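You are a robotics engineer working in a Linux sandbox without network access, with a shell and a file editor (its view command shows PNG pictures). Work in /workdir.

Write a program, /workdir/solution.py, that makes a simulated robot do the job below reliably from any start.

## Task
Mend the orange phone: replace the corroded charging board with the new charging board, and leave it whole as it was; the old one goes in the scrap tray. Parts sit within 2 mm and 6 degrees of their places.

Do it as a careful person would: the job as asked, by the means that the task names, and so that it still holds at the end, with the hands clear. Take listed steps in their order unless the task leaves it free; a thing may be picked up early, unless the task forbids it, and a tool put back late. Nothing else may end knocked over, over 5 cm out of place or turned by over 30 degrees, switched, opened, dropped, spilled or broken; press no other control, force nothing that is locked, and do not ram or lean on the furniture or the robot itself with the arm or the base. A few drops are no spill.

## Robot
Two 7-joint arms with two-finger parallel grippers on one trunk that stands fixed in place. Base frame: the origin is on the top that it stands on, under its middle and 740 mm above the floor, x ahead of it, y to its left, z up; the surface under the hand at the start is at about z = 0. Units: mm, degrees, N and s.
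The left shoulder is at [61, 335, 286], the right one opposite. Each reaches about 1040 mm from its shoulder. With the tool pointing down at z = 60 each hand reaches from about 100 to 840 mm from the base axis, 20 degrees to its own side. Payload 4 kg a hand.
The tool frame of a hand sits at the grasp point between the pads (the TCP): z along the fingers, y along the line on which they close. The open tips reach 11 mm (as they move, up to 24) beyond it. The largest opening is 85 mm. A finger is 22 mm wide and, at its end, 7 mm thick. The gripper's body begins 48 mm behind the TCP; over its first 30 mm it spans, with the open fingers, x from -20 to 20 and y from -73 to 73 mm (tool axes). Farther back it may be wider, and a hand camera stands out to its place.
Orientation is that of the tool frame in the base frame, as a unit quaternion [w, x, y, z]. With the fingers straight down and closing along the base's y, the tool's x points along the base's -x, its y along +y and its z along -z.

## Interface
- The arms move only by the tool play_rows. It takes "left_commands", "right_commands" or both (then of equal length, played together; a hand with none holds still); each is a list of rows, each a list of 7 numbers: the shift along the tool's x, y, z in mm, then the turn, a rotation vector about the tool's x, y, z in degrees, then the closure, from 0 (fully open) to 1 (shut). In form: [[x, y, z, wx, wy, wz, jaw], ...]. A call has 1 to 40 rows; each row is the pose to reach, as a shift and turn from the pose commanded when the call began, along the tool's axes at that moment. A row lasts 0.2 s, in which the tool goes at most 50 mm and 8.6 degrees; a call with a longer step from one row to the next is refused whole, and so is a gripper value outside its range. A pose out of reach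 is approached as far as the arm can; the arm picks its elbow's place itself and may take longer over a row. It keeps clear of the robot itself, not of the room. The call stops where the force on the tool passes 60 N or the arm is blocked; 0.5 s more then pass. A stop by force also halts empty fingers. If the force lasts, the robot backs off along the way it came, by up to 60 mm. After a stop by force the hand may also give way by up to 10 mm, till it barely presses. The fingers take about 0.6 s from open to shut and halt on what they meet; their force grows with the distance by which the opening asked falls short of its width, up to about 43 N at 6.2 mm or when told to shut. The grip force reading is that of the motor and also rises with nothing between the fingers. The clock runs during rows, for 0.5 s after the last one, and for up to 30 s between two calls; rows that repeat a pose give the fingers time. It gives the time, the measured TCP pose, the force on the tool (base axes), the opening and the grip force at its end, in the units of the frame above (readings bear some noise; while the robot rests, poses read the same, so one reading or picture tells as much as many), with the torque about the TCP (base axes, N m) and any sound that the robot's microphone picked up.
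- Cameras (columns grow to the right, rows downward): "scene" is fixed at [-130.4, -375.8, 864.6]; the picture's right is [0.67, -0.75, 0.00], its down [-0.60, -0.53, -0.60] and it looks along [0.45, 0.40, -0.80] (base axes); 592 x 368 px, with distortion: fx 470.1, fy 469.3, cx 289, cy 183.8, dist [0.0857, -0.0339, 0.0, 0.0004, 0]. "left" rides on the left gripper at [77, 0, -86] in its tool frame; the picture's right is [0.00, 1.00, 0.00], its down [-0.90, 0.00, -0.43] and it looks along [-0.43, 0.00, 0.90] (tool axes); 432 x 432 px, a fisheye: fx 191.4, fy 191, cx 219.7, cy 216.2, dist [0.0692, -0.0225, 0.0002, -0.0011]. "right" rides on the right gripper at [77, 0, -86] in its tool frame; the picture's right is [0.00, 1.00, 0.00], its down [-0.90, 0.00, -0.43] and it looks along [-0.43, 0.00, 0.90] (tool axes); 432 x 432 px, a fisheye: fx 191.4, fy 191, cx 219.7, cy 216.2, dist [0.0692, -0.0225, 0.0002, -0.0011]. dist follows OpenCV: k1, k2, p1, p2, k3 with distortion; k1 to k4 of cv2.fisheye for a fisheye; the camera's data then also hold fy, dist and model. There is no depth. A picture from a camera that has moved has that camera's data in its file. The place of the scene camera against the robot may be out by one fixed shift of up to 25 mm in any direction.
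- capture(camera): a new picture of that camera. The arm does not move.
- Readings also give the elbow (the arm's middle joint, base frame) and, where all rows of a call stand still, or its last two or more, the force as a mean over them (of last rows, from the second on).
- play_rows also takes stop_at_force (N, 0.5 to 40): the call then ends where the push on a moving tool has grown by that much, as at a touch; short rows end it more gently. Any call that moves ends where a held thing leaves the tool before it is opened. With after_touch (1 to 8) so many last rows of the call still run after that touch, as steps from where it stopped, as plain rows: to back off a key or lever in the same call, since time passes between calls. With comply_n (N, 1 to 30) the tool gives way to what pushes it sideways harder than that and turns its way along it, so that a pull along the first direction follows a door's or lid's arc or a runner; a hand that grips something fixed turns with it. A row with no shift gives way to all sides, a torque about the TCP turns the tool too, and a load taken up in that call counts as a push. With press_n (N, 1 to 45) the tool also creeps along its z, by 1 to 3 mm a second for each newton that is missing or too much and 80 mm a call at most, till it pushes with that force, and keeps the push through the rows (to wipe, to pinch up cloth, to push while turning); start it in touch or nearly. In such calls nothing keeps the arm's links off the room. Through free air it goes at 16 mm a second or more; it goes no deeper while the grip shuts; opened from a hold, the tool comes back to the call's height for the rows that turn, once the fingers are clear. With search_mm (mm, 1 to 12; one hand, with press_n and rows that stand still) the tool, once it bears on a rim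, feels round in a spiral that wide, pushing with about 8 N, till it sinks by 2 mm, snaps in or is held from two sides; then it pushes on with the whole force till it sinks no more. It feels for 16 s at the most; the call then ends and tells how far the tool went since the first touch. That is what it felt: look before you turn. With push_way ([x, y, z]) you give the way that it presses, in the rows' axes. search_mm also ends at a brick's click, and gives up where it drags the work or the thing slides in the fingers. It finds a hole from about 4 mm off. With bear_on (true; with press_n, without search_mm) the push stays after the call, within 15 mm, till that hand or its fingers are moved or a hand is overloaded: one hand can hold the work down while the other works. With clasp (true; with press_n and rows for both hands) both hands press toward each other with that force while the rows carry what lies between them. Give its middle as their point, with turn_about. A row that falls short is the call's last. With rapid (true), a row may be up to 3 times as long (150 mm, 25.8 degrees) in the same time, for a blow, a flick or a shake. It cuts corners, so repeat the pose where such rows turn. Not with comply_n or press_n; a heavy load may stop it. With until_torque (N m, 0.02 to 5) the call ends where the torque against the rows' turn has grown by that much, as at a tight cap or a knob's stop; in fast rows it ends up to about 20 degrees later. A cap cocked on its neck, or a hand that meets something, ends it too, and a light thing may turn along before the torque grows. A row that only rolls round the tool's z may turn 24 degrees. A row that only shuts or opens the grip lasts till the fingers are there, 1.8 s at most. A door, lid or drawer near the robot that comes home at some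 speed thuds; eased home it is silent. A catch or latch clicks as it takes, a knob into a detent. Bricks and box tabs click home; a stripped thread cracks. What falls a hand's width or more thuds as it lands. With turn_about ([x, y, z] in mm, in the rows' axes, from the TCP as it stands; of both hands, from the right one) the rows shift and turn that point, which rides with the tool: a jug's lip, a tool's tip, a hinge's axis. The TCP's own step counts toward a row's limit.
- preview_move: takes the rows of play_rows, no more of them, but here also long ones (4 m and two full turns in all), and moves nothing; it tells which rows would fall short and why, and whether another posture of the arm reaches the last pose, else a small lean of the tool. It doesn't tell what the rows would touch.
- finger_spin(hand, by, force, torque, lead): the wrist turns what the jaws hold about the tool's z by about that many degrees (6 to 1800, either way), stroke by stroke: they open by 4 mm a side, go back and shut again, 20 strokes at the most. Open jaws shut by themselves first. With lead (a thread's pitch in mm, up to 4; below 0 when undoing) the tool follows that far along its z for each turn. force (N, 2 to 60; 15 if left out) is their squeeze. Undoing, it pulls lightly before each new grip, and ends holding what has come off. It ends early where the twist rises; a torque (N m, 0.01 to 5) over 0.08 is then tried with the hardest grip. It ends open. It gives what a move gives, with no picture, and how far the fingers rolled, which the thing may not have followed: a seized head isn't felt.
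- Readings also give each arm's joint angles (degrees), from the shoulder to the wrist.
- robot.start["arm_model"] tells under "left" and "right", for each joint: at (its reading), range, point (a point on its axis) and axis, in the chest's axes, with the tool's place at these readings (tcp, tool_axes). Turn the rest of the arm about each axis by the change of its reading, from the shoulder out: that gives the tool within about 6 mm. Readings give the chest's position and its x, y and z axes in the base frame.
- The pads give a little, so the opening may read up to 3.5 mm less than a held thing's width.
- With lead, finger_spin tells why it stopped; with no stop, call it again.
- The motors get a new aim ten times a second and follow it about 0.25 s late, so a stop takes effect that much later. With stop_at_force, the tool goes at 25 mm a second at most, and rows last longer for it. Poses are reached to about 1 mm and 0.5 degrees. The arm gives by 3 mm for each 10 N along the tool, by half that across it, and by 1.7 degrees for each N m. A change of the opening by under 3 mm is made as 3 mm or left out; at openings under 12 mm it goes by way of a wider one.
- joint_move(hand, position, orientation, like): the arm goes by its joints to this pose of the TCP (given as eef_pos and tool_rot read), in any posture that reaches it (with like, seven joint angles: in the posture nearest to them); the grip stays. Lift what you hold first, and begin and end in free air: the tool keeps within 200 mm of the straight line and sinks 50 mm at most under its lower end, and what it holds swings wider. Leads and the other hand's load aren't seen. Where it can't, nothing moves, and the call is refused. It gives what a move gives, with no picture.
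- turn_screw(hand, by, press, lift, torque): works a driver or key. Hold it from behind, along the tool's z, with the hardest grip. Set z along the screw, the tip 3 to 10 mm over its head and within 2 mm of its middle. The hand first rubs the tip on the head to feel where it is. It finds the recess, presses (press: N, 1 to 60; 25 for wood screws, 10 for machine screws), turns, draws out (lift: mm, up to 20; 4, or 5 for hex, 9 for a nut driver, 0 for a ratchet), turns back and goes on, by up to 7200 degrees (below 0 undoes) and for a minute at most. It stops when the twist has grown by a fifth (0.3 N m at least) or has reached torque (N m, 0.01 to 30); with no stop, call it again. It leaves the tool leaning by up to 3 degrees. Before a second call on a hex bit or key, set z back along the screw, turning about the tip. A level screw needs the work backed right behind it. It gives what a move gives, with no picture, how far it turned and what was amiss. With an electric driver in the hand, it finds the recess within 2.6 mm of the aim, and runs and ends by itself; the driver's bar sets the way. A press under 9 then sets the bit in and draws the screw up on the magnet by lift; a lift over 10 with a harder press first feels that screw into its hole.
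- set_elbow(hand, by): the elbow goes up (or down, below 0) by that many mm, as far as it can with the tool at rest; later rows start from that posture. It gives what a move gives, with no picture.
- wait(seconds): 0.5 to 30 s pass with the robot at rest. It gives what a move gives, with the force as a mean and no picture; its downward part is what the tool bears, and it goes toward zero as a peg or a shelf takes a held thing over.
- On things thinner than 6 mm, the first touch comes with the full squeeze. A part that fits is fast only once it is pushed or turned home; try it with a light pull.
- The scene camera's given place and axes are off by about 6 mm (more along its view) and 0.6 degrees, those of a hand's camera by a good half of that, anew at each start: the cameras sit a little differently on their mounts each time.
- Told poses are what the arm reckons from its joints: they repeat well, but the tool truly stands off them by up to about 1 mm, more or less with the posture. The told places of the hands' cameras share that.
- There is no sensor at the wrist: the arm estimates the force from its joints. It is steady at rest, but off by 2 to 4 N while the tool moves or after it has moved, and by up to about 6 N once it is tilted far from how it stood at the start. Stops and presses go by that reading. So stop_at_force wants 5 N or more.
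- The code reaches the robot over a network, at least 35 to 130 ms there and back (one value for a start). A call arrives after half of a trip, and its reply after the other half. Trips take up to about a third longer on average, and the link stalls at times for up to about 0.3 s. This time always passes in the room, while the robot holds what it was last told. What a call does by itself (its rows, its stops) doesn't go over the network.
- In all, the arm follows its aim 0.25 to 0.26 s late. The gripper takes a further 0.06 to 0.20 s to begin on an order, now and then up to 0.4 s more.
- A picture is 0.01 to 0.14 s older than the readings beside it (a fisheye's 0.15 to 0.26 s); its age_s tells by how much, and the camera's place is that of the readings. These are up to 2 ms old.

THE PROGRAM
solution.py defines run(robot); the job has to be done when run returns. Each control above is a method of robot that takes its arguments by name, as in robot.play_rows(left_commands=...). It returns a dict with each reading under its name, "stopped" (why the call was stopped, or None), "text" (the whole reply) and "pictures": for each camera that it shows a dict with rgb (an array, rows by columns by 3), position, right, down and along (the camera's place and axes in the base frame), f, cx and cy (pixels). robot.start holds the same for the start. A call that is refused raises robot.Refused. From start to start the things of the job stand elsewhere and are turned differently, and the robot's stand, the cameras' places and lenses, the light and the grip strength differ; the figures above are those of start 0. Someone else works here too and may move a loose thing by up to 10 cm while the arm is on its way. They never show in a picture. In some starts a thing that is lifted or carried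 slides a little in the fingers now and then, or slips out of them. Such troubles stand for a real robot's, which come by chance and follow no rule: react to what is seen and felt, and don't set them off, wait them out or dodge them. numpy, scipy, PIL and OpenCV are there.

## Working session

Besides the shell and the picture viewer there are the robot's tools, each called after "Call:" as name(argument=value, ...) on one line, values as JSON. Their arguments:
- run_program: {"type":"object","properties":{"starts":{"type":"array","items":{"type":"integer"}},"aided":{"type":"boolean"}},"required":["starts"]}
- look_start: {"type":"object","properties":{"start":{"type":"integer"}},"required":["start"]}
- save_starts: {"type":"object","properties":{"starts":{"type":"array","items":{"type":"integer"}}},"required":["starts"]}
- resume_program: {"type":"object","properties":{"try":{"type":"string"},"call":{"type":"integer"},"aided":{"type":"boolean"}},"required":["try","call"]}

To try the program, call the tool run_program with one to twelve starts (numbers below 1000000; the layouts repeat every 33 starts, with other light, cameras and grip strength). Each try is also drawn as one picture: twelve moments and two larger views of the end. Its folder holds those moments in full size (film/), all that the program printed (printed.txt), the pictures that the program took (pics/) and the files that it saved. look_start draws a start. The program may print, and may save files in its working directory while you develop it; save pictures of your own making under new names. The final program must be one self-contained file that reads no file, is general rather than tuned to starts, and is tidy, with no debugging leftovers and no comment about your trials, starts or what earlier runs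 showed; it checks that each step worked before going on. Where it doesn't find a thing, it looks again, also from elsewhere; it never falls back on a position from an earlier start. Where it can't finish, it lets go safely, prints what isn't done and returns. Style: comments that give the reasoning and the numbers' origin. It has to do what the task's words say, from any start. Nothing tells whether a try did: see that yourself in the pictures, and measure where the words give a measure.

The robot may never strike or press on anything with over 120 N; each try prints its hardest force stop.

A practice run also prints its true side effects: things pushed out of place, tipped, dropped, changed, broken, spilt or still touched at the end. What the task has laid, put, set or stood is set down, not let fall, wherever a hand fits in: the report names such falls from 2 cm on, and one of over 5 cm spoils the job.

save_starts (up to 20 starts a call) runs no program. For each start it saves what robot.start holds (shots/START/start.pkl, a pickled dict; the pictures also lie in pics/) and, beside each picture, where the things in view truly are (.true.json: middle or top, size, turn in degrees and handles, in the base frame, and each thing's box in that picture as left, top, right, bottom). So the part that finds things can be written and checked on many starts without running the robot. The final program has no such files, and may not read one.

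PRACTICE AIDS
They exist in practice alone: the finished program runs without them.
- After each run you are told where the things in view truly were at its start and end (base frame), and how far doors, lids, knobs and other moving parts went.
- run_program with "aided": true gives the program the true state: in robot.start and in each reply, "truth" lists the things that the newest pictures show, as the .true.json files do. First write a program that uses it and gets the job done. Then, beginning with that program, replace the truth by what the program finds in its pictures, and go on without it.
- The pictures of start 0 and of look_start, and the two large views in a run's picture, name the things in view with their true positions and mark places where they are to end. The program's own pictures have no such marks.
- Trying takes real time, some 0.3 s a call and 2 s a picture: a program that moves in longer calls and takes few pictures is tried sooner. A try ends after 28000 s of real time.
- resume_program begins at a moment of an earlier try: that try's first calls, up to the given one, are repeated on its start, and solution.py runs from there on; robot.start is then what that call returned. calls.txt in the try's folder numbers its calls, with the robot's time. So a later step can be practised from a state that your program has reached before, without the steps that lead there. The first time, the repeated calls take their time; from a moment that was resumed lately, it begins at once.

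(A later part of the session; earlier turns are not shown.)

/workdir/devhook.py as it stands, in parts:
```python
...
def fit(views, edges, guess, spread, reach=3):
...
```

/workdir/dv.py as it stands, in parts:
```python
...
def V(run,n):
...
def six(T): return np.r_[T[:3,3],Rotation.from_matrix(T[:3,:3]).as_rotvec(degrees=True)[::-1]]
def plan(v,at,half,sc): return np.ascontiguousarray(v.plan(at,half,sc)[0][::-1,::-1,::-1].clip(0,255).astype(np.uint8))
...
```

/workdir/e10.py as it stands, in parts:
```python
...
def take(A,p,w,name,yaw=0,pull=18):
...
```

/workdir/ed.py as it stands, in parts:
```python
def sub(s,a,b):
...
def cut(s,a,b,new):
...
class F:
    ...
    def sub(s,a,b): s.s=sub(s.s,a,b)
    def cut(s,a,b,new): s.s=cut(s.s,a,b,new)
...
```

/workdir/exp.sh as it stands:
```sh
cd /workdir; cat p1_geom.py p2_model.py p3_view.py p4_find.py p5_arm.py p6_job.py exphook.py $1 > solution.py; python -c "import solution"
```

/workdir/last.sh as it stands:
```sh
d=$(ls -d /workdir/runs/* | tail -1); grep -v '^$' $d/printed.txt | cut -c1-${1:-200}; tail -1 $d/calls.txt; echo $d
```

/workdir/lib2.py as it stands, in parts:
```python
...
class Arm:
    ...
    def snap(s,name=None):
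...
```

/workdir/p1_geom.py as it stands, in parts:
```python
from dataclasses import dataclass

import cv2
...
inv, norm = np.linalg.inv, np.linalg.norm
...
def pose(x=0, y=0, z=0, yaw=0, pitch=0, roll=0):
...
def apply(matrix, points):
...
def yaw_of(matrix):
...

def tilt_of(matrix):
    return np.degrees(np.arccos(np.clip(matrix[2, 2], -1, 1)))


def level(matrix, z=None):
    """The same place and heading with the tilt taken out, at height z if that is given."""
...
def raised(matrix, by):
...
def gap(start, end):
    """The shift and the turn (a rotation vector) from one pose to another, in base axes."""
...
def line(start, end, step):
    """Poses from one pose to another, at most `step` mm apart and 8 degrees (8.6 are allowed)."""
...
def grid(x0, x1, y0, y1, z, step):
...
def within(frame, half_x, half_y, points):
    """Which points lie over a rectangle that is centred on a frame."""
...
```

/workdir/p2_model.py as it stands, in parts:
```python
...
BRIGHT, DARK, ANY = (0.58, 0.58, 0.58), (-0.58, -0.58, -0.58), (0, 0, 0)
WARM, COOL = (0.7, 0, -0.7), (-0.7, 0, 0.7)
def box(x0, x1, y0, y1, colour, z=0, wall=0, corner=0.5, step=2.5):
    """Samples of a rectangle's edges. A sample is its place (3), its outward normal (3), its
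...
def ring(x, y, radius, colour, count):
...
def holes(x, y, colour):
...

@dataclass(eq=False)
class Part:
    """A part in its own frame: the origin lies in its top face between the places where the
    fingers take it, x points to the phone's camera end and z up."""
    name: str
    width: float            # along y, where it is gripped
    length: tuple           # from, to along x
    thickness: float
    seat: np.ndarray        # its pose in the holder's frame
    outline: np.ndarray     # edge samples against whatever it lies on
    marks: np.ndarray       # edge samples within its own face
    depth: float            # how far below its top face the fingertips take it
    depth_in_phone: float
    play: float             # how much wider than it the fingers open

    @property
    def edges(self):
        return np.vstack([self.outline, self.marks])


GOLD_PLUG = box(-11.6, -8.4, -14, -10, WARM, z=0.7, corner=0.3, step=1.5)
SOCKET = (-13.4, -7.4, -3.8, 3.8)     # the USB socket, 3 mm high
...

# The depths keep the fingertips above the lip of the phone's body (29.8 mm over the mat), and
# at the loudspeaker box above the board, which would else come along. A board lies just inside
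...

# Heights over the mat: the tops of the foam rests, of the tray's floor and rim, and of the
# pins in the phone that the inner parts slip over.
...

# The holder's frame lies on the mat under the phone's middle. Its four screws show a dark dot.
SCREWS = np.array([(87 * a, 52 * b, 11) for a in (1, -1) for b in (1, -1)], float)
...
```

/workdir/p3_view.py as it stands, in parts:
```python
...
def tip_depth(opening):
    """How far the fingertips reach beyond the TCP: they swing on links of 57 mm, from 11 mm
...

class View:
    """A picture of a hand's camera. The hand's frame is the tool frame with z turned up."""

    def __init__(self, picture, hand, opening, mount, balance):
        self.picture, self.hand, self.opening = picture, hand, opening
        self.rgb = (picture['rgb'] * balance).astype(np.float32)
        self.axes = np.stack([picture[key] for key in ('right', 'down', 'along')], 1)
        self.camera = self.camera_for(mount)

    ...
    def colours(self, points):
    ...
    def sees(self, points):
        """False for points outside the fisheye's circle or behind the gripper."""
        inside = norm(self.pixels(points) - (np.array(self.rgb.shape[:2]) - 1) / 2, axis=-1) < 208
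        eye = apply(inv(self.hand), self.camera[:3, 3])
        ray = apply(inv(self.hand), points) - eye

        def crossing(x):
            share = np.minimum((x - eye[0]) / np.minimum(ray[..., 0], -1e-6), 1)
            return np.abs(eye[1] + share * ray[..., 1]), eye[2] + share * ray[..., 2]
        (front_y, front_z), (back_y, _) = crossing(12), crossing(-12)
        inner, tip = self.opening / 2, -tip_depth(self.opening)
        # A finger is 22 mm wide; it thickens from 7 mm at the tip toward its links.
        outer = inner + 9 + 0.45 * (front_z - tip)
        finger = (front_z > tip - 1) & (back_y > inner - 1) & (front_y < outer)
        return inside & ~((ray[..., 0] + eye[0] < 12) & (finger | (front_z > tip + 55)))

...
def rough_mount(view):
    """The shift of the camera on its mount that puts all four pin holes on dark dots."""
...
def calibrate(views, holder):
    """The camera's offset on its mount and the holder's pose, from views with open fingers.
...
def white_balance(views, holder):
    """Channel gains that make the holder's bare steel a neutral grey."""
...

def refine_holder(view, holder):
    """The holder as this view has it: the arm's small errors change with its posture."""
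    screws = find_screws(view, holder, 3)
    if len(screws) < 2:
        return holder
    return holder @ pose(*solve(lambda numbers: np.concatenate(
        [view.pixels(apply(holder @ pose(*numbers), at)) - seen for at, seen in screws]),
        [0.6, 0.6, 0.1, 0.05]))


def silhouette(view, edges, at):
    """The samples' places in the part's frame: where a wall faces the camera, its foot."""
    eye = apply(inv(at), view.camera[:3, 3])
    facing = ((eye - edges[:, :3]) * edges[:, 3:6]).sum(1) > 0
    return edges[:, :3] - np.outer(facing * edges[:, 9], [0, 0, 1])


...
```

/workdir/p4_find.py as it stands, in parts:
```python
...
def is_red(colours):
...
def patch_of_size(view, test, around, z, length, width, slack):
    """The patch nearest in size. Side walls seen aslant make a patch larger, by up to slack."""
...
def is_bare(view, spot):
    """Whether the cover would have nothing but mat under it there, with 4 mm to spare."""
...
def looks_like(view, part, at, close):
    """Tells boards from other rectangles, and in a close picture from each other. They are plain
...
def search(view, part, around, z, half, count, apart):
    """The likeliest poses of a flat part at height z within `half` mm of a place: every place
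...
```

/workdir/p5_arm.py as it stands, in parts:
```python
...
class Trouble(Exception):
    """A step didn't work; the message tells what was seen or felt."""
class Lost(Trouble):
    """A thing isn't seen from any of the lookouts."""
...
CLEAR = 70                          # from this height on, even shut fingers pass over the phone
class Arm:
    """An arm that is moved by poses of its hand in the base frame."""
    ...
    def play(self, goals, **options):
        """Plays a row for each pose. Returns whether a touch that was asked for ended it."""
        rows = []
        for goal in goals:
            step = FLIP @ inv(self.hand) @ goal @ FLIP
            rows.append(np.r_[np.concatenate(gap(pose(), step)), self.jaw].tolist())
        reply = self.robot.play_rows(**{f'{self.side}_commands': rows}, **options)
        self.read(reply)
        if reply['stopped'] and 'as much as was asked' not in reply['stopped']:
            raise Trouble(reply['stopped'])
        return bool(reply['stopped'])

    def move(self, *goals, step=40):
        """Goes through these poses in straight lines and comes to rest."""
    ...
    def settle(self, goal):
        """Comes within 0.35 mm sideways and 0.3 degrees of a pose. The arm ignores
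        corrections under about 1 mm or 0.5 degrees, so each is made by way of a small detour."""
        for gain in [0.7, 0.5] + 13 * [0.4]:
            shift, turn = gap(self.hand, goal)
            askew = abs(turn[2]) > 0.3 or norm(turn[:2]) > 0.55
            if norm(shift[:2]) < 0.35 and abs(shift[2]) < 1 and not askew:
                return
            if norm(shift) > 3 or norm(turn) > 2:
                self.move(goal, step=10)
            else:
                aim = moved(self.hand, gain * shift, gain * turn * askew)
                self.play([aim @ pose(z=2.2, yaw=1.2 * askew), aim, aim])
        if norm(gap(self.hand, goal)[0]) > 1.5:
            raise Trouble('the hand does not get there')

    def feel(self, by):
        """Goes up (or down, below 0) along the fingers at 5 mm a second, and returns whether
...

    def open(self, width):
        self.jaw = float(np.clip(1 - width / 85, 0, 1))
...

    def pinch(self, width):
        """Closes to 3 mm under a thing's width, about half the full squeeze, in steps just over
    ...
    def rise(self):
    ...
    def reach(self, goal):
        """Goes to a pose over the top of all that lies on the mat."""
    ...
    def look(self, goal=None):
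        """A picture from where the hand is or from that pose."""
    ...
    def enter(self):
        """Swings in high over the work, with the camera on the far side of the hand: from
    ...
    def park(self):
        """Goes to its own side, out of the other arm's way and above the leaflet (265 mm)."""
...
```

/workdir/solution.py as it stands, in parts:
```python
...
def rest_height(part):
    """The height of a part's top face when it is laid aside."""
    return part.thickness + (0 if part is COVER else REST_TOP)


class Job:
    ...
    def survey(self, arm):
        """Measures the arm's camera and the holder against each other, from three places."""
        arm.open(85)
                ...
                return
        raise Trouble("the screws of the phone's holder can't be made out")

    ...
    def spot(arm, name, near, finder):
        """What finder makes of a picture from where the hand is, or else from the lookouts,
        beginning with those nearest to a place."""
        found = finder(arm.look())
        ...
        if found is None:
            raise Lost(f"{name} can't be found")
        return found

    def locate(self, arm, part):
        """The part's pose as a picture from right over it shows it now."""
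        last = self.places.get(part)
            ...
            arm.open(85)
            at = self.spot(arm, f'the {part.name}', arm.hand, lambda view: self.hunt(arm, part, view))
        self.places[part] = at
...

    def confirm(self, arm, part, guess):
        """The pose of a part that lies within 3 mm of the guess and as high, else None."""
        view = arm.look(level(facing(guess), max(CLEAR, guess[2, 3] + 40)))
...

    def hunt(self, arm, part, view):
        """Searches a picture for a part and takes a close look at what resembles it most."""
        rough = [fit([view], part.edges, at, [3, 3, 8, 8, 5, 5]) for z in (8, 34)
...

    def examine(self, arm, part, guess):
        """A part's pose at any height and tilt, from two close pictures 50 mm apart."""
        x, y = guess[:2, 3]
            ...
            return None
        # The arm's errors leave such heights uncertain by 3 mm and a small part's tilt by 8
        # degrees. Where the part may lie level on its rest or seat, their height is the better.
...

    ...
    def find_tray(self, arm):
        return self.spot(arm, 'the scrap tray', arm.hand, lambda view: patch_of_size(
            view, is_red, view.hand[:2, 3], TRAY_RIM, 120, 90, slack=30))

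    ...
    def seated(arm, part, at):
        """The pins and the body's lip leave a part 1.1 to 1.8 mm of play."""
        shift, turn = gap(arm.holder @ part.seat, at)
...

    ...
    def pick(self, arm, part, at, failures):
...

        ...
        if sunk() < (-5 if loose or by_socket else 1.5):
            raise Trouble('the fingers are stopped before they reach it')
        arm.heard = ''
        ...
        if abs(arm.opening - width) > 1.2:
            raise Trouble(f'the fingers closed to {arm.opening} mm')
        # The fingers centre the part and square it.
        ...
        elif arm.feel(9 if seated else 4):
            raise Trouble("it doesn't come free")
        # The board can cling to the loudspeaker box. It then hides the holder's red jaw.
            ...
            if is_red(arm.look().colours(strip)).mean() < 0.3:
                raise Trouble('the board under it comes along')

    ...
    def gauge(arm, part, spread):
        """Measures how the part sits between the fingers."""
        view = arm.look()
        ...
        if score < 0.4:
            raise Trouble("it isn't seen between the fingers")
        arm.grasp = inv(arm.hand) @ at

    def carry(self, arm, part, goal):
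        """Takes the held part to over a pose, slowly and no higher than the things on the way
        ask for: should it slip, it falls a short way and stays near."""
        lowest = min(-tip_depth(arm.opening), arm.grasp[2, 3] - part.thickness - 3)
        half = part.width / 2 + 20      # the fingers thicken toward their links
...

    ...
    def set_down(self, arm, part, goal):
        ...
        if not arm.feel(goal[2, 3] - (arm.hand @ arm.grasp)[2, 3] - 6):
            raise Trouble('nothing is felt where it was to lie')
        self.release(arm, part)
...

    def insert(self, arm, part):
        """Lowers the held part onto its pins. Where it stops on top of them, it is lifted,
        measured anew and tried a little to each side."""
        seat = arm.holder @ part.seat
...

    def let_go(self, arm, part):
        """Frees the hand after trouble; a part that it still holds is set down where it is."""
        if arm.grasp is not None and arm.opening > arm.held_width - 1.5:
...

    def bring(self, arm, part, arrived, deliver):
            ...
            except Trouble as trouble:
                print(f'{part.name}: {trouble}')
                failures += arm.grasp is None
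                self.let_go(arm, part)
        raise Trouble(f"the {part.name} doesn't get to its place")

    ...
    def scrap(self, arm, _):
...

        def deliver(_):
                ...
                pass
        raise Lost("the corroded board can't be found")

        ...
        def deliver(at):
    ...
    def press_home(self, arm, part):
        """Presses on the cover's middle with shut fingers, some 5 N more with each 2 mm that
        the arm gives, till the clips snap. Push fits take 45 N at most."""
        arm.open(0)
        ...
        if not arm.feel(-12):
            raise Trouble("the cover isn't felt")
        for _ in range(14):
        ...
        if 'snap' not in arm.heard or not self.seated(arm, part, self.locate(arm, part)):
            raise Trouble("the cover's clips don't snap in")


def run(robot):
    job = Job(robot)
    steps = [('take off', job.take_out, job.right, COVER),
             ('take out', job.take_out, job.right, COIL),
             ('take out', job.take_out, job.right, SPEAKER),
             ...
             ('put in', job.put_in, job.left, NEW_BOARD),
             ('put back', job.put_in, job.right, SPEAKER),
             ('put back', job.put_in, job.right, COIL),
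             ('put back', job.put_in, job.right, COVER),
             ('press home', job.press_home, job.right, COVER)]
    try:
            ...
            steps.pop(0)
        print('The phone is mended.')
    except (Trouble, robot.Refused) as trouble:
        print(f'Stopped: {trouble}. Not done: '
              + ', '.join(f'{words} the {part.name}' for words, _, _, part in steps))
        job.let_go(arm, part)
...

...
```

```bash
cd /workdir; sh last.sh 260
```

```text
left 187 -40 [70.2, 31.7, -1.4, 115.5, 2.1, 33.0, -73.5] 165 the arm would meet the r | all  | 
left 60 -170 [89.7, 41.3, -0.3, 93.7, 0.2, 44.9, -90.0] 120 the arm would meet the r | all  | 
left 237 -215 [71.5, 49.0, -0.7, 76.6, 0.6, 54.4, -72.2] 150 the arm would meet the r | all  | 
left 110 -90 [82.8, 34.3, -0.4, 109.3, 0.3, 36.4, -83.3] 150 the arm would meet the r | all  | 
right 187 -40 [64.3, 26.0, -2.5, 128.9, 3.3, 25.4, -69.9] all  | -180 the arm would meet the r | 
right 178 110 [73.5, 37.1, -1.9, 103.2, 1.7, 39.4, -76.3] all  | -150 the arm would meet the r | 
right 207 240 [74.8, 50.8, -1.2, 72.5, 1.1, 56.7, -76.1] all  | -150 the arm would meet the r | 
right 54 165 [90.1, 41.0, -0.5, 94.5, 0.4, 44.6, -90.8] all  | -120 the arm would meet the r | 
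86 169.9 s preview_move
/workdir/runs/041_start34
```

```bash
cd /workdir; cat > y3.py <<'E'
from dv import *
import glob
ims=[]
fs=sorted(glob.glob('runs/026_start36/*.pkl'))
for f in fs:
    v=V(None,f); print(f[-16:],six(v.hand)[:4].round(),end='; ')
def g(n,z):
    v=V('026_start36',n); H=pose(187,-40,z); im=plan(v,H,100,3)
    for k in range(-100,101,10):
        for j in range(-100,101,10): cv2.circle(im,(300-3*j,300-3*k),1,(0,255,0) if k%50 or j%50 else (0,0,255),-1)
    return im[:,100:500]
import sys
cv2.imwrite('v/y1.png',np.hstack([g(int(a),int(b)) for a,b in (s.split(':') for s in sys.argv[1:])]))
E
python y3.py 18:28 19:28 20:28
```

```text
6/001_survey.pkl [220. -60. 250.  -0.]; t36/002_spot.pkl [220. -60. 250.  -0.]; 6/003_survey.pkl [140. -38. 170.   0.]; 6/004_survey.pkl [140. -38.  80.  -0.]; 6/005_survey.pkl [190. -38.  75.  -0.]; t36/006_spot.pkl [129. 160. 151.   0.]; /007_confirm.pkl [186. -40.  81.  -0.]; /008_confirm.pkl [ 54. 165.  70.  90.]; t36/009_spot.pkl [129. 160. 150.  -0.]; /010_confirm.pkl [178. -41.  79.  -0.]; /011_confirm.pkl [177. 111.  70.  -0.]; t36/012_spot.pkl [129. 160. 150.   0.]; /013_confirm.pkl [142. -40.  77.   0.]; t36/014_pick.pkl [142. -40.  60.  -0.]; /015_confirm.pkl [206. 192.  71.  -0.]; 6/016_survey.pkl [137. -41. 171.  -0.]; 6/017_survey.pkl [137. -39.  80.   0.]; 6/018_survey.pkl [187. -41.  75.  -0.]; t36/019_spot.pkl [ 130. -150.  151.    0.]; /020_confirm.pkl [143. -40.  72.  -0.]; t36/021_spot.pkl [ 237. -213.   51.    0.]; t36/022_spot.pkl [ 200. -191.  150.   -0.]; /023_confirm.pkl [ 237. -215.   70.    0.]; t36/024_spot.pkl [ 237. -215.   70.    0.]; t36/025_spot.pkl [ 237. -215.   70.    0.]; t36/026_spot.pkl [ 200. -190.  150.   -0.]; /027_examine.pkl [  88. -138.   80.   -0.]; /028_examine.pkl [  88. -187.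   80.   -0.]; 36/029_gauge.pkl [  79. -188.   30.   18.]; 36/030_gauge.pkl [143. -40.  64.  -0.]; /031_confirm.pkl [142. -40.  72.  -0.]; /032_confirm.pkl [207. 190.  68.  -0.]; 36/033_gauge.pkl [207. 191.  31.   0.]; 36/034_gauge.pkl [141. -40.  65.   0.]; /035_confirm.pkl [142. -40.  77.  -0.]; /036_confirm.pkl [177. 112.  69.   0.]; 36/037_gauge.pkl [177. 111.  28.   0.]; 36/038_gauge.pkl [178. -40.  63.   0.]; /039_confirm.pkl [177. -40.  79.  -0.]; /040_confirm.pkl [ 54. 164.  70.  90.]; 36/041_gauge.pkl [ 54. 164.  23.  90.]; 36/042_gauge.pkl [185. -40.  70.   0.]; /043_confirm.pkl [188. -41.  80.  -0.]; /044_confirm.pkl [187. -40.  80.   0.]; 
```

View /workdir/v/y1.png

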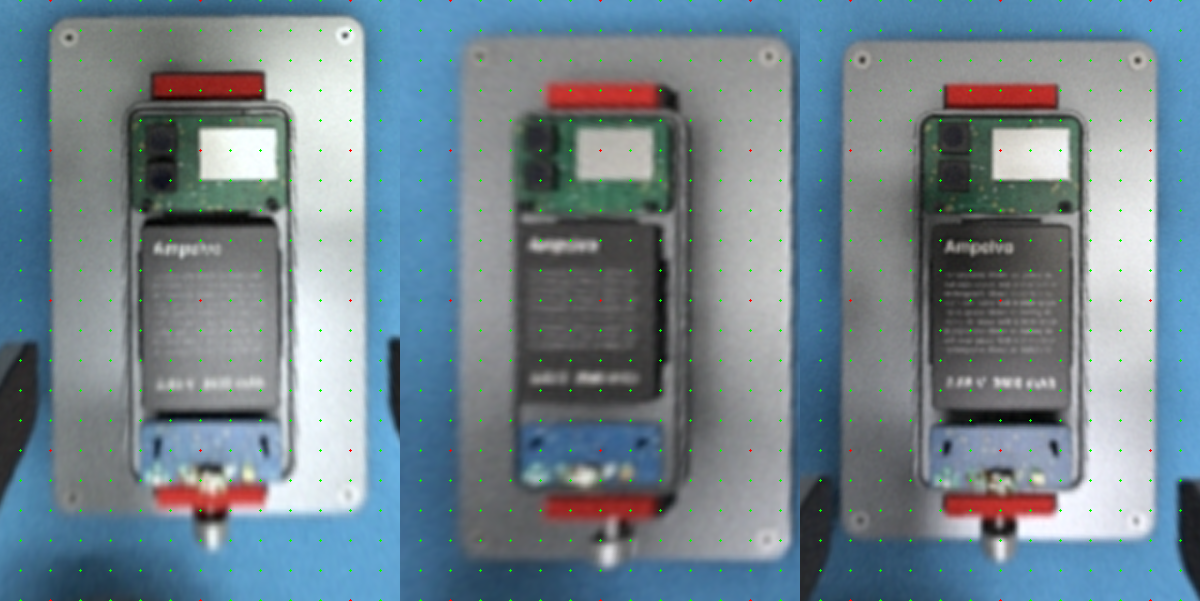

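```bash
cd /workdir; mkdir -p bak1; cp p*.py devhook.py bak1/; cat ed.py; python - <<'E'
from ed import F
with F('p1_geom.py') as f:
    f.sub("from dataclasses import dataclass\n","from contextlib import suppress\nfrom dataclasses import dataclass\n")
    f.sub('''def tilt_of(matrix):''','''def pitch_of(matrix):
    """How far a pose is turned about its own y from having its x level."""
    return np.degrees(np.arctan2(-matrix[2, 0], matrix[2, 2]))


def tilt_of(matrix):''')
with F('p2_model.py') as f:
    f.sub('''    play: float             # how much wider than it the fingers open

''','''    play: float             # how much wider than it the fingers open
    holds: list             # where it can be taken after a fall, the best first

    @property
    def underside(self):
        return grid(*self.length, -self.width / 2, self.width / 2, -self.thickness, 3).reshape(-1, 3)

''')
    f.sub('''@dataclass(eq=False)
class Part:''','''@dataclass
class Hold:
    """A way to grip a part."""
    spot: np.ndarray        # between the fingertips, in the part's top face; they close along y
    width: float
    bite: float = 0         # how far under that face they must get; 0 if they stand on it


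@dataclass(eq=False)
class Part:''')
    f.cut("# The depths keep","# Heights over the mat",'''# A board is too thin to be pinched off a bare top by its edges, but its socket can be.
BOARD_HOLDS = ([Hold(pose(x), 9) for x in (-10.4, -4, -17)]
               + [Hold(pose(x), 46, 4) for x in (-4, 8, -16)]
               + [Hold(pose(-4, y, 0, 90), 20, 4) for y in (0, 22, -22)])

# The depths keep the fingertips above the lip of the phone's body (29.8 mm over the mat). A
# board lies just inside that lip, so for it the fingers open only so far that they come down
# on the lip, not beside it.
COVER = Part('back cover', 58, (-64, 64), 12, pose(0, 0, 40),
             box(-64.2, 64.2, -29, 29, WARM, wall=6, corner=9, step=8),
             box(33.5, 60.5, 7.7, 22.5, COOL, z=1.2, corner=4),
             depth=8, depth_in_phone=8, play=10,
             holds=[Hold(pose(x), 58, 7) for x in (0, -25, 25, -45, 45)])
COIL = Part('coil plate', 48, (-44, 44), 1.7, pose(-9, 0, 38.7),
            box(-44, 44, -24, 24, DARK, wall=1.7, corner=3, step=8),
            np.vstack([ring(7, 0, 19, WARM, 20), ring(7, 0, 7, COOL, 8),
                       holes(-36, 17, ANY), holes(40.5, 20, ANY)]),
            depth=7.5, depth_in_phone=7.5, play=7,
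            holds=[Hold(pose(x), 48, 0.5) for x in (0, -18, 18, -34, 34)])
SPEAKER = Part('loudspeaker box', 48, (-6, 6), 4, pose(-45, 0, 37),
               box(-6, 6, -24, 24, DARK, wall=4, corner=2.5, step=4),
               np.vstack([box(-4.9, 4.9, -8.35, 8.35, BRIGHT), holes(0, 17, DARK)]),
               depth=6.3, depth_in_phone=6.3, play=7,
               holds=[Hold(pose(0, y, 0, 90), 12, 3.5) for y in (0, 13, -13, 25, -25)]
               + [Hold(pose(x), 48, 3.5) for x in (0, 9, -9)])
OLD_BOARD = Part('corroded board', 46, (-14, 6), 1, pose(-45, 0, 33), BOARD_OUTLINE, GOLD_PLUG,
                 depth=5.5, depth_in_phone=4.2, play=4, holds=BOARD_HOLDS)
NEW_BOARD = Part('new board', 46, (-14, 6), 1, pose(-45, 0, 33), BOARD_OUTLINE,
                 np.vstack([GOLD_PLUG, box(*SOCKET, BRIGHT, z=3, step=1.5)]),
                 depth=5.5, depth_in_phone=4.2, play=4, holds=BOARD_HOLDS)
# Face down, a board rests on its socket, which lifts its edges enough.
OVERTURNED = Part('corroded board', 46, (-14, 6), 4, pose(-45, 0, 33), BOARD_OUTLINE,
                  BOARD_OUTLINE, depth=5.5, depth_in_phone=5.5, play=7, holds=BOARD_HOLDS[3:])
BOARDS = (OLD_BOARD, NEW_BOARD, OVERTURNED)

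''')
    f.cut("# Heights over the mat","# The holder's frame",'''# Heights over the mat: the tops of the foam rests and of the tray's floor and rim.
REST_TOP, TRAY_FLOOR, TRAY_RIM = 13, 4, 24

# What stands on the mat, as blocks: the middle's x and y, half the length and width, the top.
# The holder's plate, jaws and knob, then the phone's body, its battery and main board, its pins.
HOLDER = [(0, 0, 93, 59, 10), (0, 0, 73, 19, 28), (-83, 0, 12, 6, 24), (0, 0, 64, 29, 30),
          (15, 0, 47, 23, 37), (-45, 17, 0.5, 0.5, 38.5), (-45, -17, 0.5, 0.5, 38.5)]
# The parts board about the largest of its three rests; the new board's pad about its only one.
PARTS_BOARD = [(0, 35, 75, 85, 5), (0, 0, 30, 14, REST_TOP), (30, 80, 6, 13, REST_TOP),
               (-30, 80, 4, 13, REST_TOP)]
PAD = [(0, 0, 37, 50, 5), (0, 0, 8, 13, REST_TOP)]
TRAY = [(0, 0, 60, 45, TRAY_FLOOR), (58, 0, 2, 45, TRAY_RIM), (-58, 0, 2, 45, TRAY_RIM),
        (0, 43, 60, 2, TRAY_RIM), (0, -43, 60, 2, TRAY_RIM)]

''')
with F('p3_view.py') as f:
    f.cut("def refine_holder","def silhouette","")
    f.sub('''class View:''','''def fingers(opening):
    """Points on the fingers in the hand's frame. A finger is 22 mm wide and 7 mm thick at its
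    tip; from 6 mm up it thickens toward its links."""
    layers = [grid(-11, 11, opening / 2, opening / 2 + (9 + 0.45 * up if up else 7),
                   up - tip_depth(opening), 3.5).reshape(-1, 3) for up in (0, 6, 14, 22, 30)]
    return np.vstack([layer * [1, side, 1] for layer in layers for side in (1, -1)])


class View:''')
    f.sub('''        # A finger is 22 mm wide; it thickens from 7 mm at the tip toward its links.
''','')
with F('p5_arm.py') as f:
    f.sub('''        """Plays a row for each pose. Returns whether a touch that was asked for ended it."""''',
          '''        """Plays a row for each pose. Returns whether it ended early in a harmless way: at a
        touch that was asked for, or because fingers that hold nothing brushed something."""''')
    f.sub('''        if reply['stopped'] and 'as much as was asked' not in reply['stopped']:
            raise Trouble(reply['stopped'])
        return bool(reply['stopped'])''','''        stop = reply['stopped']
        if stop and 'as much as was asked' not in stop and (
                self.grasp is not None or 'left the tool' not in stop):
            raise Trouble(stop)
        return bool(stop)''')
    f.sub('''            if norm(shift) > 3 or norm(turn) > 2:
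                self.move''','''            if norm(shift) > 12:    # a longer way might not be free
                break
            if norm(shift) > 3 or norm(turn) > 2:
                self.move''')
    f.cut("    def feel(self, by):","    def open(self",'''    def feel(self, goal):
        """Goes toward a pose at 5 mm a second, and returns whether something holds it back.
        The force reading errs by up to 6 N in free air, so a stop is set at 7 N and counts only
        if a second push gets no farther."""
        for _ in range(2 + int(norm(gap(self.hand, goal)[0])) // 40):
            rows = line(self.hand, goal, 1)
            if not self.play(rows[:40], stop_at_force=7) and len(rows) <= 40:
                break
        return norm(gap(self.hand, goal)[0]) > 2.5

''')
E
cat > p6_job.py <<'E'


# ------------------------------------------------------------------ the job

# Places of the hand from which its camera, 240 mm up, overlooks the mat piece by piece.
LOOKOUTS = [pose(x, y, 150) for x, y in
            ((130, 0), (130, -150), (130, 160), (70, -170), (70, 170), (200, -190), (200, 190))]
# Pitched fingers meet a thin edge with the corners of their tips; flat on, they ride over it.
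CORNER_FIRST = pose(pitch=15) @ pose(x=-11)


def swivel(at):
    """How far a pose heads from where the hand likes to: its camera must not jut toward the
    mast at the base's origin, so it heads ahead, and at the sides somewhat outward."""
    return (yaw_of(at) - np.degrees(np.arctan2(at[1, 3], at[0, 3])) / 4 + 180) % 360 - 180


def facing(at):
    """That pose or, if the arm can't turn the hand so far, its reverse."""
    return at if abs(swivel(at)) < 95 else at @ pose(yaw=180)


def rest_height(part):
    """The height of a part's top face when it is laid aside."""
    return part.thickness + (0 if part is COVER else REST_TOP)


def rested(part, at):
    """Whether a part that is to go into the phone lies level on a rest (the cover: on the mat)."""
    return (part not in (OLD_BOARD, OVERTURNED) and abs(at[2, 3] - rest_height(part)) < 0.5
            and tilt_of(at) < 0.5)


def seated(arm, part, at):
    """The pins and the body's lip leave a part 1.1 to 1.8 mm of play."""
    shift, turn = gap(arm.holder @ part.seat, at)
    return np.abs(shift).max() < 1.8 and norm(turn) < 4


def grip_for(part, at, hold):
    """The hand's pose with the fingertips in the top face of a fallen part. On edges the
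    fingers need only close along the part, and otherwise stand upright."""
    spot = at @ hold.spot
    if hold.bite:
        spot = spot @ pose(pitch=-pitch_of(spot))
    return facing(spot) @ (CORNER_FIRST if part is COIL else pose()) @ pose(z=tip_depth(hold.width))


class Job:
    def __init__(self, robot):
        self.left, self.right = Arm(robot, 'left'), Arm(robot, 'right')
        self.holder = None
        self.places = {}        # where each part was last seen or let go
        self.rests = {}         # where each part can lie with its edges free for the fingers
        self.tray = None
        self.fitted = []        # the parts that are back in the phone, from the bottom up

    # -------------------------------------------------------------- getting to work

    def call(self, part):
        """Brings the arm for a part over the work, which has room for one only. An arm can't
        fold enough for its own side of the mat, so each works across: the left one between the
        phone, the tray and the new board, the right one between the phone and the rests."""
        arm = self.left if part in BOARDS else self.right
        if not arm.at_work:
            for other in (self.left, self.right):
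                if other.at_work or self.holder is None:
                    other.park()
            arm.enter()
        if arm.holder is None:
            self.survey(arm)
        return arm

    def survey(self, arm):
        """Measures the arm's camera and the holder against each other, from three places."""
        arm.open(85)
        if self.holder is None:
            arm.mount = rough_mount(arm.look())
            self.holder = self.spot(arm, 'the phone', pose(220), lambda view: patch_of_size(
                view, is_orange, view.hand[:2, 3], 40, 128, 58, slack=14))
        for side in (0, 20, -20):
            guess = level(self.holder, 0)
            views = [arm.look(guess @ pose(x, side, z))
                     for x, z in ((-50, 170), (-50, 80), (0, 75))]
            result = calibrate(views, guess)
            if result:
                arm.mount, arm.holder = result
                arm.balance, self.holder = white_balance(views, arm.holder), arm.holder
                for part in (COVER, COIL, SPEAKER) if arm is self.right else (OLD_BOARD,):
                    self.places[part] = arm.holder @ part.seat
                return
        raise Trouble("the screws of the phone's holder can't be made out")

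    # -------------------------------------------------------------- what lies where

    def ground(self, points, part, margin=0):
        """The height of what is known to stand under each point, leaving out that part."""
        things = [(self.holder, HOLDER), (self.tray, TRAY), (self.rests.get(COIL), PARTS_BOARD),
                  (self.rests.get(NEW_BOARD), PAD)]
        things += [(at, [(np.mean(other.length), 0, np.ptp(other.length) / 2, other.width / 2,
                          at[2, 3])]) for other, at in self.places.items() if other is not part]
        return np.max([top * within(level(frame) @ pose(x, y), half_x + margin, half_y + margin,
                                    points)
                       for frame, blocks in things if frame is not None
                       for x, y, half_x, half_y, top in blocks], 0)

    def room(self, points, part, margin=0):
        """How far these points could sink before one of them touches."""
        return (points[:, 2] - self.ground(points, part, margin)).min()

    @staticmethod
    def spot(arm, name, near, finder):
        """What finder makes of a picture from where the hand is, or else from the lookouts,
        beginning with those nearest to a place."""
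        found = finder(arm.look())
        for lookout in sorted(LOOKOUTS, key=lambda at: norm(at[:2, 3] - near[:2, 3])):
            if found is None:
                found = finder(arm.look(lookout))
        if found is None:
            raise Lost(f"{name} can't be found")
        return found

    def locate(self, arm, part):
        """The part's pose as a picture from right over it shows it now."""
        last = self.places.pop(part, None)
        at = None if last is None else self.confirm(arm, part, last)
        if at is None:
            arm.open(85)
            at = self.spot(arm, f'the {part.name}', arm.hand,
                           lambda view: self.hunt(arm, part, view))
        self.places[part] = at
        return at

    @staticmethod
    def confirm(arm, part, guess):
        """The pose of a part that lies within 3 mm of the guess and as high, else None."""
        view = arm.look(level(facing(guess), max(CLEAR, guess[2, 3] + 40)))
        # In the phone the rims of the body and the battery would pass for a part's outline.
        in_phone = part is not COVER and within(arm.holder, 64, 29, guess[:3, 3])
        at, score = fit([view], part.marks if in_phone else part.edges, guess,
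                        [2, 2, 0.01, 3, 0.01, 0.01])
        return at if score > 0.55 and norm(gap(guess, at)[0]) < 3 else None

    def hunt(self, arm, part, view):
        """Searches a picture for a part and takes a close look at what resembles it most."""
        rough = [fit([view], part.edges, at, [3, 3, 8, 8, 5, 5]) for z in (8, 34)
                 for at in search(view, part, view.hand[:2, 3], z, 150, count=10, apart=20)
                 if looks_like(view, part, at, close=False)]
        tried = [self.places[OLD_BOARD]] if part is NEW_BOARD else []
        for at, score in sorted(rough, key=lambda pair: -pair[1])[:6]:
            if score > 0.5 and all(norm(at[:2, 3] - other[:2, 3]) > 30 for other in tried):
                tried.append(at)
                at = self.examine(arm, part, at)
                if at is not None:
                    return at
        return None

    def examine(self, arm, part, guess):
        """A part's pose at any height and tilt, from two close pictures 50 mm apart."""
        x, y = guess[:2, 3]
        views = [arm.look(pose(x, y - np.copysign(50, y), 80)), arm.look(pose(x, y, 80))]
        fits = [fit(views, part.edges, at, [3, 3, 8, 8, 10, 10], reach=4) for z in (3, 15, 27, 39)
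                for at in search(views[1], part, (x, y), z, 30, count=3, apart=5)]
        least = max(0.5, max(score for _, score in fits) - 0.08)
        at = next((at for at, score in sorted(fits, key=lambda pair: -pair[1])
                   if score > least and looks_like(views[1], part, at, close=True)), None)
        if at is None:
            return None
        # The loudspeaker box looks the same both ways round; a fall turns it but little.
        if part is SPEAKER and abs(yaw_of(inv(arm.holder) @ at)) > 90:
            at = at @ pose(yaw=180)
        # The arm's errors leave such heights uncertain by 3 mm and a small part's tilt by 8
        # degrees. Where the part may lie level on something, that thing's height is the better.
        under = self.ground(apply(at, part.underside), part)
        middle = self.ground(apply(at, part.underside.mean(0)), part)
        for z, possible in ((part.seat[2, 3], seated(arm, part, level(at, part.seat[2, 3]))),
                            (middle + part.thickness, middle == under.max()),
                            (rest_height(part), middle < 10)):      # a rest that has been moved
            if possible and abs(at[2, 3] - z) < 5 and tilt_of(at) < (10 if part in BOARDS else 5):
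                return fit(views[1:], part.edges, level(at, z), [3, 3, 0.01, 3, 0.01, 0.01], 4)[0]
        return at

    def find_rest(self, arm, part):
        """Finds where to lay a part: the old board in the tray, the cover on bare mat beside the
        parts board, the others on the foam rest of their size, turned as it is or across it."""
        arm.reach(LOOKOUTS[1 if part in BOARDS else 2])
        if part in (OLD_BOARD, OVERTURNED):
            self.find_tray(arm)
            return
        if part is COVER:
            wishes = [pose(x, y, 0, 90) for y in (165, 185, 145, 205) for x in (54, 48, 42)]

            def finder(view):
                return next((wish for wish in wishes if is_bare(view, wish)), None)
        else:
            def finder(view):
                return patch_of_size(view, is_pink, view.hand[:2, 3], REST_TOP,
                                     *((60, 28) if part is COIL else (26, 13.5)), slack=9)
        # A fallen part may hide its rest, which then stays as it was seen a moment ago.
        spot = (finder(arm.look()) if part in self.rests
                else self.spot(arm, f'a place for the {part.name}', arm.hand, finder))
        if spot is not None:
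            yaw = yaw_of(spot) if part is COVER else (yaw_of(spot) + 45) % 90 - 45
            self.rests[part] = pose(*spot[:2, 3], rest_height(part), yaw)

    def find_tray(self, arm):
        self.tray = self.spot(arm, 'the scrap tray', arm.hand, lambda view: patch_of_size(
            view, is_red, view.hand[:2, 3], TRAY_RIM, 120, 90, slack=30))

    # -------------------------------------------------------------- taking hold

    def pick(self, arm, part, at):
        """Takes a part from its seat or rest by its side edges and lifts it clear."""
        in_phone = seated(arm, part, at)
        grip = at @ pose(z=tip_depth(part.width))
        arm.open(part.width + part.play)
        if arm.approach(grip, 4, part.depth_in_phone if in_phone else part.depth) < 1.5:
            raise Trouble('the fingers are stopped before they reach it')
        self.close_on(arm, part, at, Hold(pose(), part.width), grip)
        if not in_phone:
            self.gauge(arm, part, [1.5, 0.2, 0.1, 0.4, 0.2, 0.2])
        self.lift(arm, part, 9 if in_phone else 4)
        # The board can cling to the loudspeaker box. It then hides the holder's red jaw.
        if part is SPEAKER and in_phone:
            strip = apply(arm.hand @ arm.grasp, grid(-13, -11, -13, 13, -4, 1))
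            if is_red(arm.look().colours(strip)).mean() < 0.3:
                raise Trouble('the board under it comes along')

    def holds_with_room(self, part, at):
        """The holds on a fallen part, each with how much deeper the open fingers could go than
        they must (counted up to 0), the roomiest first."""
        rooms = [self.room(apply(grip_for(part, at, hold) @ pose(z=-hold.bite),
                                 fingers(hold.width + 7)), part, margin=1) for hold in part.holds]
        return sorted(zip(part.holds, np.minimum(rooms, 0).round()), key=lambda pair: -pair[1])

    def retrieve(self, arm, part, at, failures):
        """Takes up a fallen part, after each failure by another hold, or else pushes it to a
        better place. Returns whether it is held."""
        ranked = self.holds_with_room(part, at)
        # Its height is uncertain, so a hold is worth a try even if it seems to lack 2 mm.
        holds = [hold for hold, room in ranked if room >= -2]
        if (not holds or failures % 4 == 3) and self.shove(arm, part, at, failures // 4):
            return False
        holds = holds or [hold for hold, _ in ranked]
        hold = holds[failures % len(holds)]
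        grip = grip_for(part, at, hold)
        arm.open(hold.width + 7)
        if arm.approach(grip, 40, part.depth + 3) < -5:
            raise Trouble('the fingers are stopped before they reach it')
        arm.move(arm.hand @ pose(z=-1), step=1.1)     # so that they bear on what it lies on
        self.close_on(arm, part, at, hold, grip)
        self.lift(arm, part, 4)
        return True

    def shove(self, arm, part, at, choice):
        """Pushes a fallen part along one of its axes, at best the shortest way to where a hold
        has room; choice tells which of the free ways to take. Returns whether there was one."""
        body, plans = apply(at, part.underside), []
        for yaw in (0, 180, 90, 270):
            way = pose(*body.mean(0), yaw_of(at) + yaw)
            along = apply(inv(way), body)
            rear = along[along[:, 0] < along[:, 0].min() + 2].mean(0)
            start = facing(way @ pose(*rear + [-6, 0, part.thickness - 1]) @ CORNER_FIRST
                           @ pose(z=tip_depth(6)))
            tips = apply(start, fingers(6))
            for length in range(0, 100, 10):
                shift = way[:3, 0] * length
                if (self.room(tips + shift, part) < -1.5 or norm(at[:2, 3] + shift[:2]) < 100
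                        or self.room(body + shift, part) < min(0, self.room(body, part)) - 2):
                    break
                if length >= 20:
                    room = self.holds_with_room(part, pose(*shift) @ at)[0][1]
                    plans.append((min(room, -1), -length, start, way[:3, 0]))
        if not plans:
            return False
        _, length, start, direction = sorted(plans, key=lambda plan: plan[:2])[-1 - choice % len(plans)]
        arm.open(6)
        arm.approach(start, 40, part.thickness + 4)
        arm.feel(pose(*direction * (6 - length)) @ arm.hand)
        arm.move(pose(*direction * -4) @ arm.hand)
        arm.rise()
        del self.places[part]
        return True

    @staticmethod
    def close_on(arm, part, at, hold, grip):
        """Closes the fingers, which centre the part between them and square it."""
        arm.heard = ''
        if part is COVER:       # its clips may take more of a pull than a light pinch holds
            arm.open(0)
        else:
            arm.pinch(hold.width)
        if abs(arm.opening - hold.width) > 1.2:
            raise Trouble(f'the fingers closed to {arm.opening} mm')
        spot = inv(grip) @ at @ hold.spot
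        spot[:3, 3] = (inv(arm.hand) @ at @ hold.spot)[:3, 3] * [1, 0, 1]
        arm.grasp, arm.held_width = spot @ inv(hold.spot), hold.width

    @staticmethod
    def lift(arm, part, by):
        if part is COVER:       # its clips are meant to resist
            arm.move(raised(arm.hand, 12), step=3)
        elif arm.feel(raised(arm.hand, by)):
            raise Trouble("it doesn't come free")

    @staticmethod
    def gauge(arm, part, spread):
        """Measures how the part sits between the fingers."""
        view = arm.look()
        at, score = fit([view], part.marks, arm.hand @ arm.grasp, spread, reach=4)
        if score < 0.4:
            raise Trouble("it isn't seen between the fingers")
        arm.grasp = inv(arm.hand) @ at

    # -------------------------------------------------------------- carrying and letting go

    def carry(self, arm, part, goal):
        """Takes the held part to over a pose, slowly and no higher than the things on the way
        ask for: should it slip, it falls a short way and stays near. A part held askew is
        levelled and turned as far as the hand can follow."""
        attitude = pose(pitch=np.clip(pitch_of(inv(arm.grasp)), -20, 20))
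        grasp = attitude @ arm.grasp
        end = level(goal @ inv(level(grasp)))
        excess = swivel(end) - np.clip(swivel(end), -90, 90)
        end = level(goal @ pose(yaw=-excess) @ inv(level(grasp)))
        # The part gets 3 mm more room than the fingers, in case it slides down in them.
        load = np.vstack([apply(raised(grasp, -3), part.underside),
                          apply(attitude, fingers(arm.opening))])
        first, last = (np.r_[at[:2, 3], 0, yaw_of(at)] for at in (arm.hand, end))
        count = int(max(norm((last - first)[:2]) / 10, abs(last - first)[3] / 7)) + 2
        path = [pose(*numbers) for numbers in np.linspace(first, last, count)]
        # Parts on rests reach 17 mm, and not all of those are known.
        heights = [(self.ground(apply(at, load), part, margin=10).clip(17) - load[:, 2]).max()
                   for at in path]
        arm.move(*[raised(at, max(heights[max(0, k - 1):k + 2]) + 4) @ attitude
                   for k, at in enumerate(path)], step=12)
        if norm((arm.hand - end)[:2, 3]) > 8:
            raise Trouble('the hand does not get there')

    @staticmethod
    def lower(arm, z):
        """Goes down till the held part, whose top would then be at that height, or a fingertip
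        touches."""
        if not arm.feel(raised(arm.hand, z - (arm.hand @ arm.grasp)[2, 3] - 6)):
            raise Trouble('nothing is felt where it was to lie')

    def release(self, arm, part, place):
        self.places[part], arm.grasp = place, None
        arm.open(arm.opening + 7)
        arm.rise()

    def lay_down(self, arm, part):
        """Sets the held part on its rest, or the old board in the tray."""
        if part in (OLD_BOARD, OVERTURNED):
            for _ in range(3):      # the tray is loose, so it is looked at again on arrival
                goal = pose(*self.tray[:2, 3], TRAY_FLOOR + part.thickness, yaw_of(arm.grasp))
                self.carry(arm, part, goal)
                self.find_tray(arm)
                if norm(self.tray[:2, 3] - goal[:2, 3]) < 8:
                    break
        else:
            goal = self.rests[part]
        self.carry(arm, part, goal)
        self.lower(arm, goal[2, 3])
        self.release(arm, part, level(arm.hand @ arm.grasp, goal[2, 3]))

    def insert(self, arm, part):
        """Lowers the held part onto its pins. Where it stops on top of them, it is lifted,
        measured anew and tried a little to each side."""
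        seat = arm.holder @ part.seat
        self.carry(arm, part, seat)
        for x, y in ((0, 0), (0, 0), (1.2, 0), (-1.2, 0), (0, 1.2), (0, -1.2)):
            # A part that slides in the fingers goes down; one picture can't tell that from a shift.
            self.gauge(arm, part, [0.3, 0.15, 4, 0.3, 0.5, 0.2])
            hover = level(seat @ pose(x, y) @ inv(arm.grasp), arm.hand[2, 3])
            arm.settle(hover)
            self.lower(arm, seat[2, 3])
            if (arm.hand @ arm.grasp)[2, 3] < seat[2, 3] + 3.8:
                self.release(arm, part, seat)
                return
            arm.move(hover, step=4)
        self.lay_down(arm, part)

    def let_go(self, arm, part):
        """Frees the hand after trouble; a part that it still holds is set down where it is."""
        if arm.grasp is not None and arm.opening > arm.held_width - 1.5:
            with suppress(Trouble):
                arm.feel(raised(arm.hand, -60))
        place = self.places.pop(part, None) if arm.grasp is None else arm.hand @ arm.grasp
        # A part's place in the phone is known well; elsewhere it is better measured afresh.
        if place is not None and seated(arm, part, place):
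            self.places[part] = level(place, part.seat[2, 3])
        else:
            self.places.pop(part, None)
        arm.grasp = None
        with suppress(Trouble):
            arm.open(arm.opening + 7)
            arm.rise()

    def bring(self, part, arrived, deliver):
        """Looks at a part, and takes it on until a look shows it where it belongs. A part that
        has fallen is first laid down properly: a grip on it isn't good enough for the pins."""
        failures = 0
        for _ in range(20):
            arm = self.call(part)
            at = self.locate(arm, part)
            if arrived(arm, at):
                return
            if rested(part, at):
                self.rests.setdefault(part, at)
            ready = seated(arm, part, at) or (rested(part, at) and abs(swivel(at)) < 95)
            try:
                if ready and failures % 3 < 2:
                    self.pick(arm, part, at)
                    failures = 0
                    deliver(arm, part)
                    continue
                self.find_rest(arm, part)
                if self.retrieve(arm, part, at, failures):
                    failures = 0
                    self.lay_down(arm, part)
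                    if self.fitted:     # the fall may have upset the last part that was put in
                        self.put_in(self.fitted.pop())
                else:
                    failures += 1
            except Trouble as trouble:
                print(f'{part.name}: {trouble}')
                failures += arm.grasp is None
                self.let_go(arm, part)
        raise Trouble(f"the {part.name} doesn't get to its place")

    # -------------------------------------------------------------- the steps

    def take_out(self, part):
        self.find_rest(self.call(part), part)
        self.bring(part, lambda _, at: rested(part, at), self.lay_down)

    def scrap(self, _):
        def arrived(arm, at):
            if at[2, 3] > TRAY_RIM / 2:
                return False
            self.find_tray(arm)
            return within(self.tray, 56, 41, at[:3, 3])
        self.find_rest(self.call(OLD_BOARD), OLD_BOARD)
        for part in (OLD_BOARD, OVERTURNED, OLD_BOARD):      # a fall may turn it over
            with suppress(Lost):
                self.bring(part, arrived, self.lay_down)
                self.places[OLD_BOARD] = self.places.pop(part)
                return
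        raise Lost("the corroded board can't be found")

    def put_in(self, part):
        self.bring(part, lambda arm, at: seated(arm, part, at), self.insert)
        self.fitted.append(part)

    def press_home(self, part):
        """Presses on the cover's middle with shut fingers, some 5 N more with each 2 mm that
        the arm gives, till the clips snap. Push fits take 45 N at most."""
        arm = self.call(part)
        arm.open(0)
        arm.reach(arm.holder @ part.seat @ pose(z=tip_depth(0) + 6))
        if not arm.feel(raised(arm.hand, -12)):
            raise Trouble("the cover isn't felt")
        for _ in range(14):
            if 'snap' not in arm.heard and arm.force[2] < 50:
                arm.move(raised(arm.hand, -2), step=1.1)
        arm.move(raised(arm.hand, 45), step=10)
        arm.open(85)
        if 'snap' not in arm.heard or not seated(arm, part, self.locate(arm, part)):
            raise Trouble("the cover's clips don't snap in")


def run(robot):
    job = Job(robot)
    steps = [('take off', job.take_out, COVER),
             ('take out', job.take_out, COIL),
             ('take out', job.take_out, SPEAKER),
             ('scrap', job.scrap, OLD_BOARD),
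             ('put in', job.put_in, NEW_BOARD),
             ('put back', job.put_in, SPEAKER),
             ('put back', job.put_in, COIL),
             ('put back', job.put_in, COVER),
             ('press home', job.press_home, COVER)]
    try:
        while steps:
            _, step, part = steps[0]
            step(part)
            steps.pop(0)
        print('The phone is mended.')
    except (Trouble, robot.Refused) as trouble:
        print(f'Stopped: {trouble}. Not done: '
              + ', '.join(f'{words} the {part.name}' for words, _, part in steps))
    for arm in (job.left, job.right):
        if arm.at_work:
            with suppress(Trouble, robot.Refused):
                if arm.grasp is not None:
                    job.let_go(arm, part)
                arm.park()
E
python - <<'E'
from ed import F
with F('p5_arm.py') as f:
    f.sub('''    def open(self, width):''','''    def approach(self, goal, above, beyond):
        """Feels its way along the fingers from `above` a pose to `beyond` it. Returns how far
        beyond it got."""
        self.reach(goal @ pose(z=above + 6))
        self.settle(goal @ pose(z=above))
        self.feel(self.hand @ pose(z=-(inv(goal) @ self.hand)[2, 3] - beyond))
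        return -(inv(goal) @ self.hand)[2, 3]

    def open(self, width):''')
E
```

```text
def sub(s,a,b):
    assert s.count(a)==1,(s.count(a),a); return s.replace(a,b)
def cut(s,a,b,new):
    i=s.index(a); j=s.index(b,i) if b else len(s); return s[:i]+new+s[j:]
class F:
    def __init__(s,f): s.f=f
    def __enter__(s): s.s=open(s.f).read(); return s
    def sub(s,a,b): s.s=sub(s.s,a,b)
    def cut(s,a,b,new): s.s=cut(s.s,a,b,new)
    def __exit__(s,t,*a):
        if t is None: open(s.f,'w').write(s.s)
```

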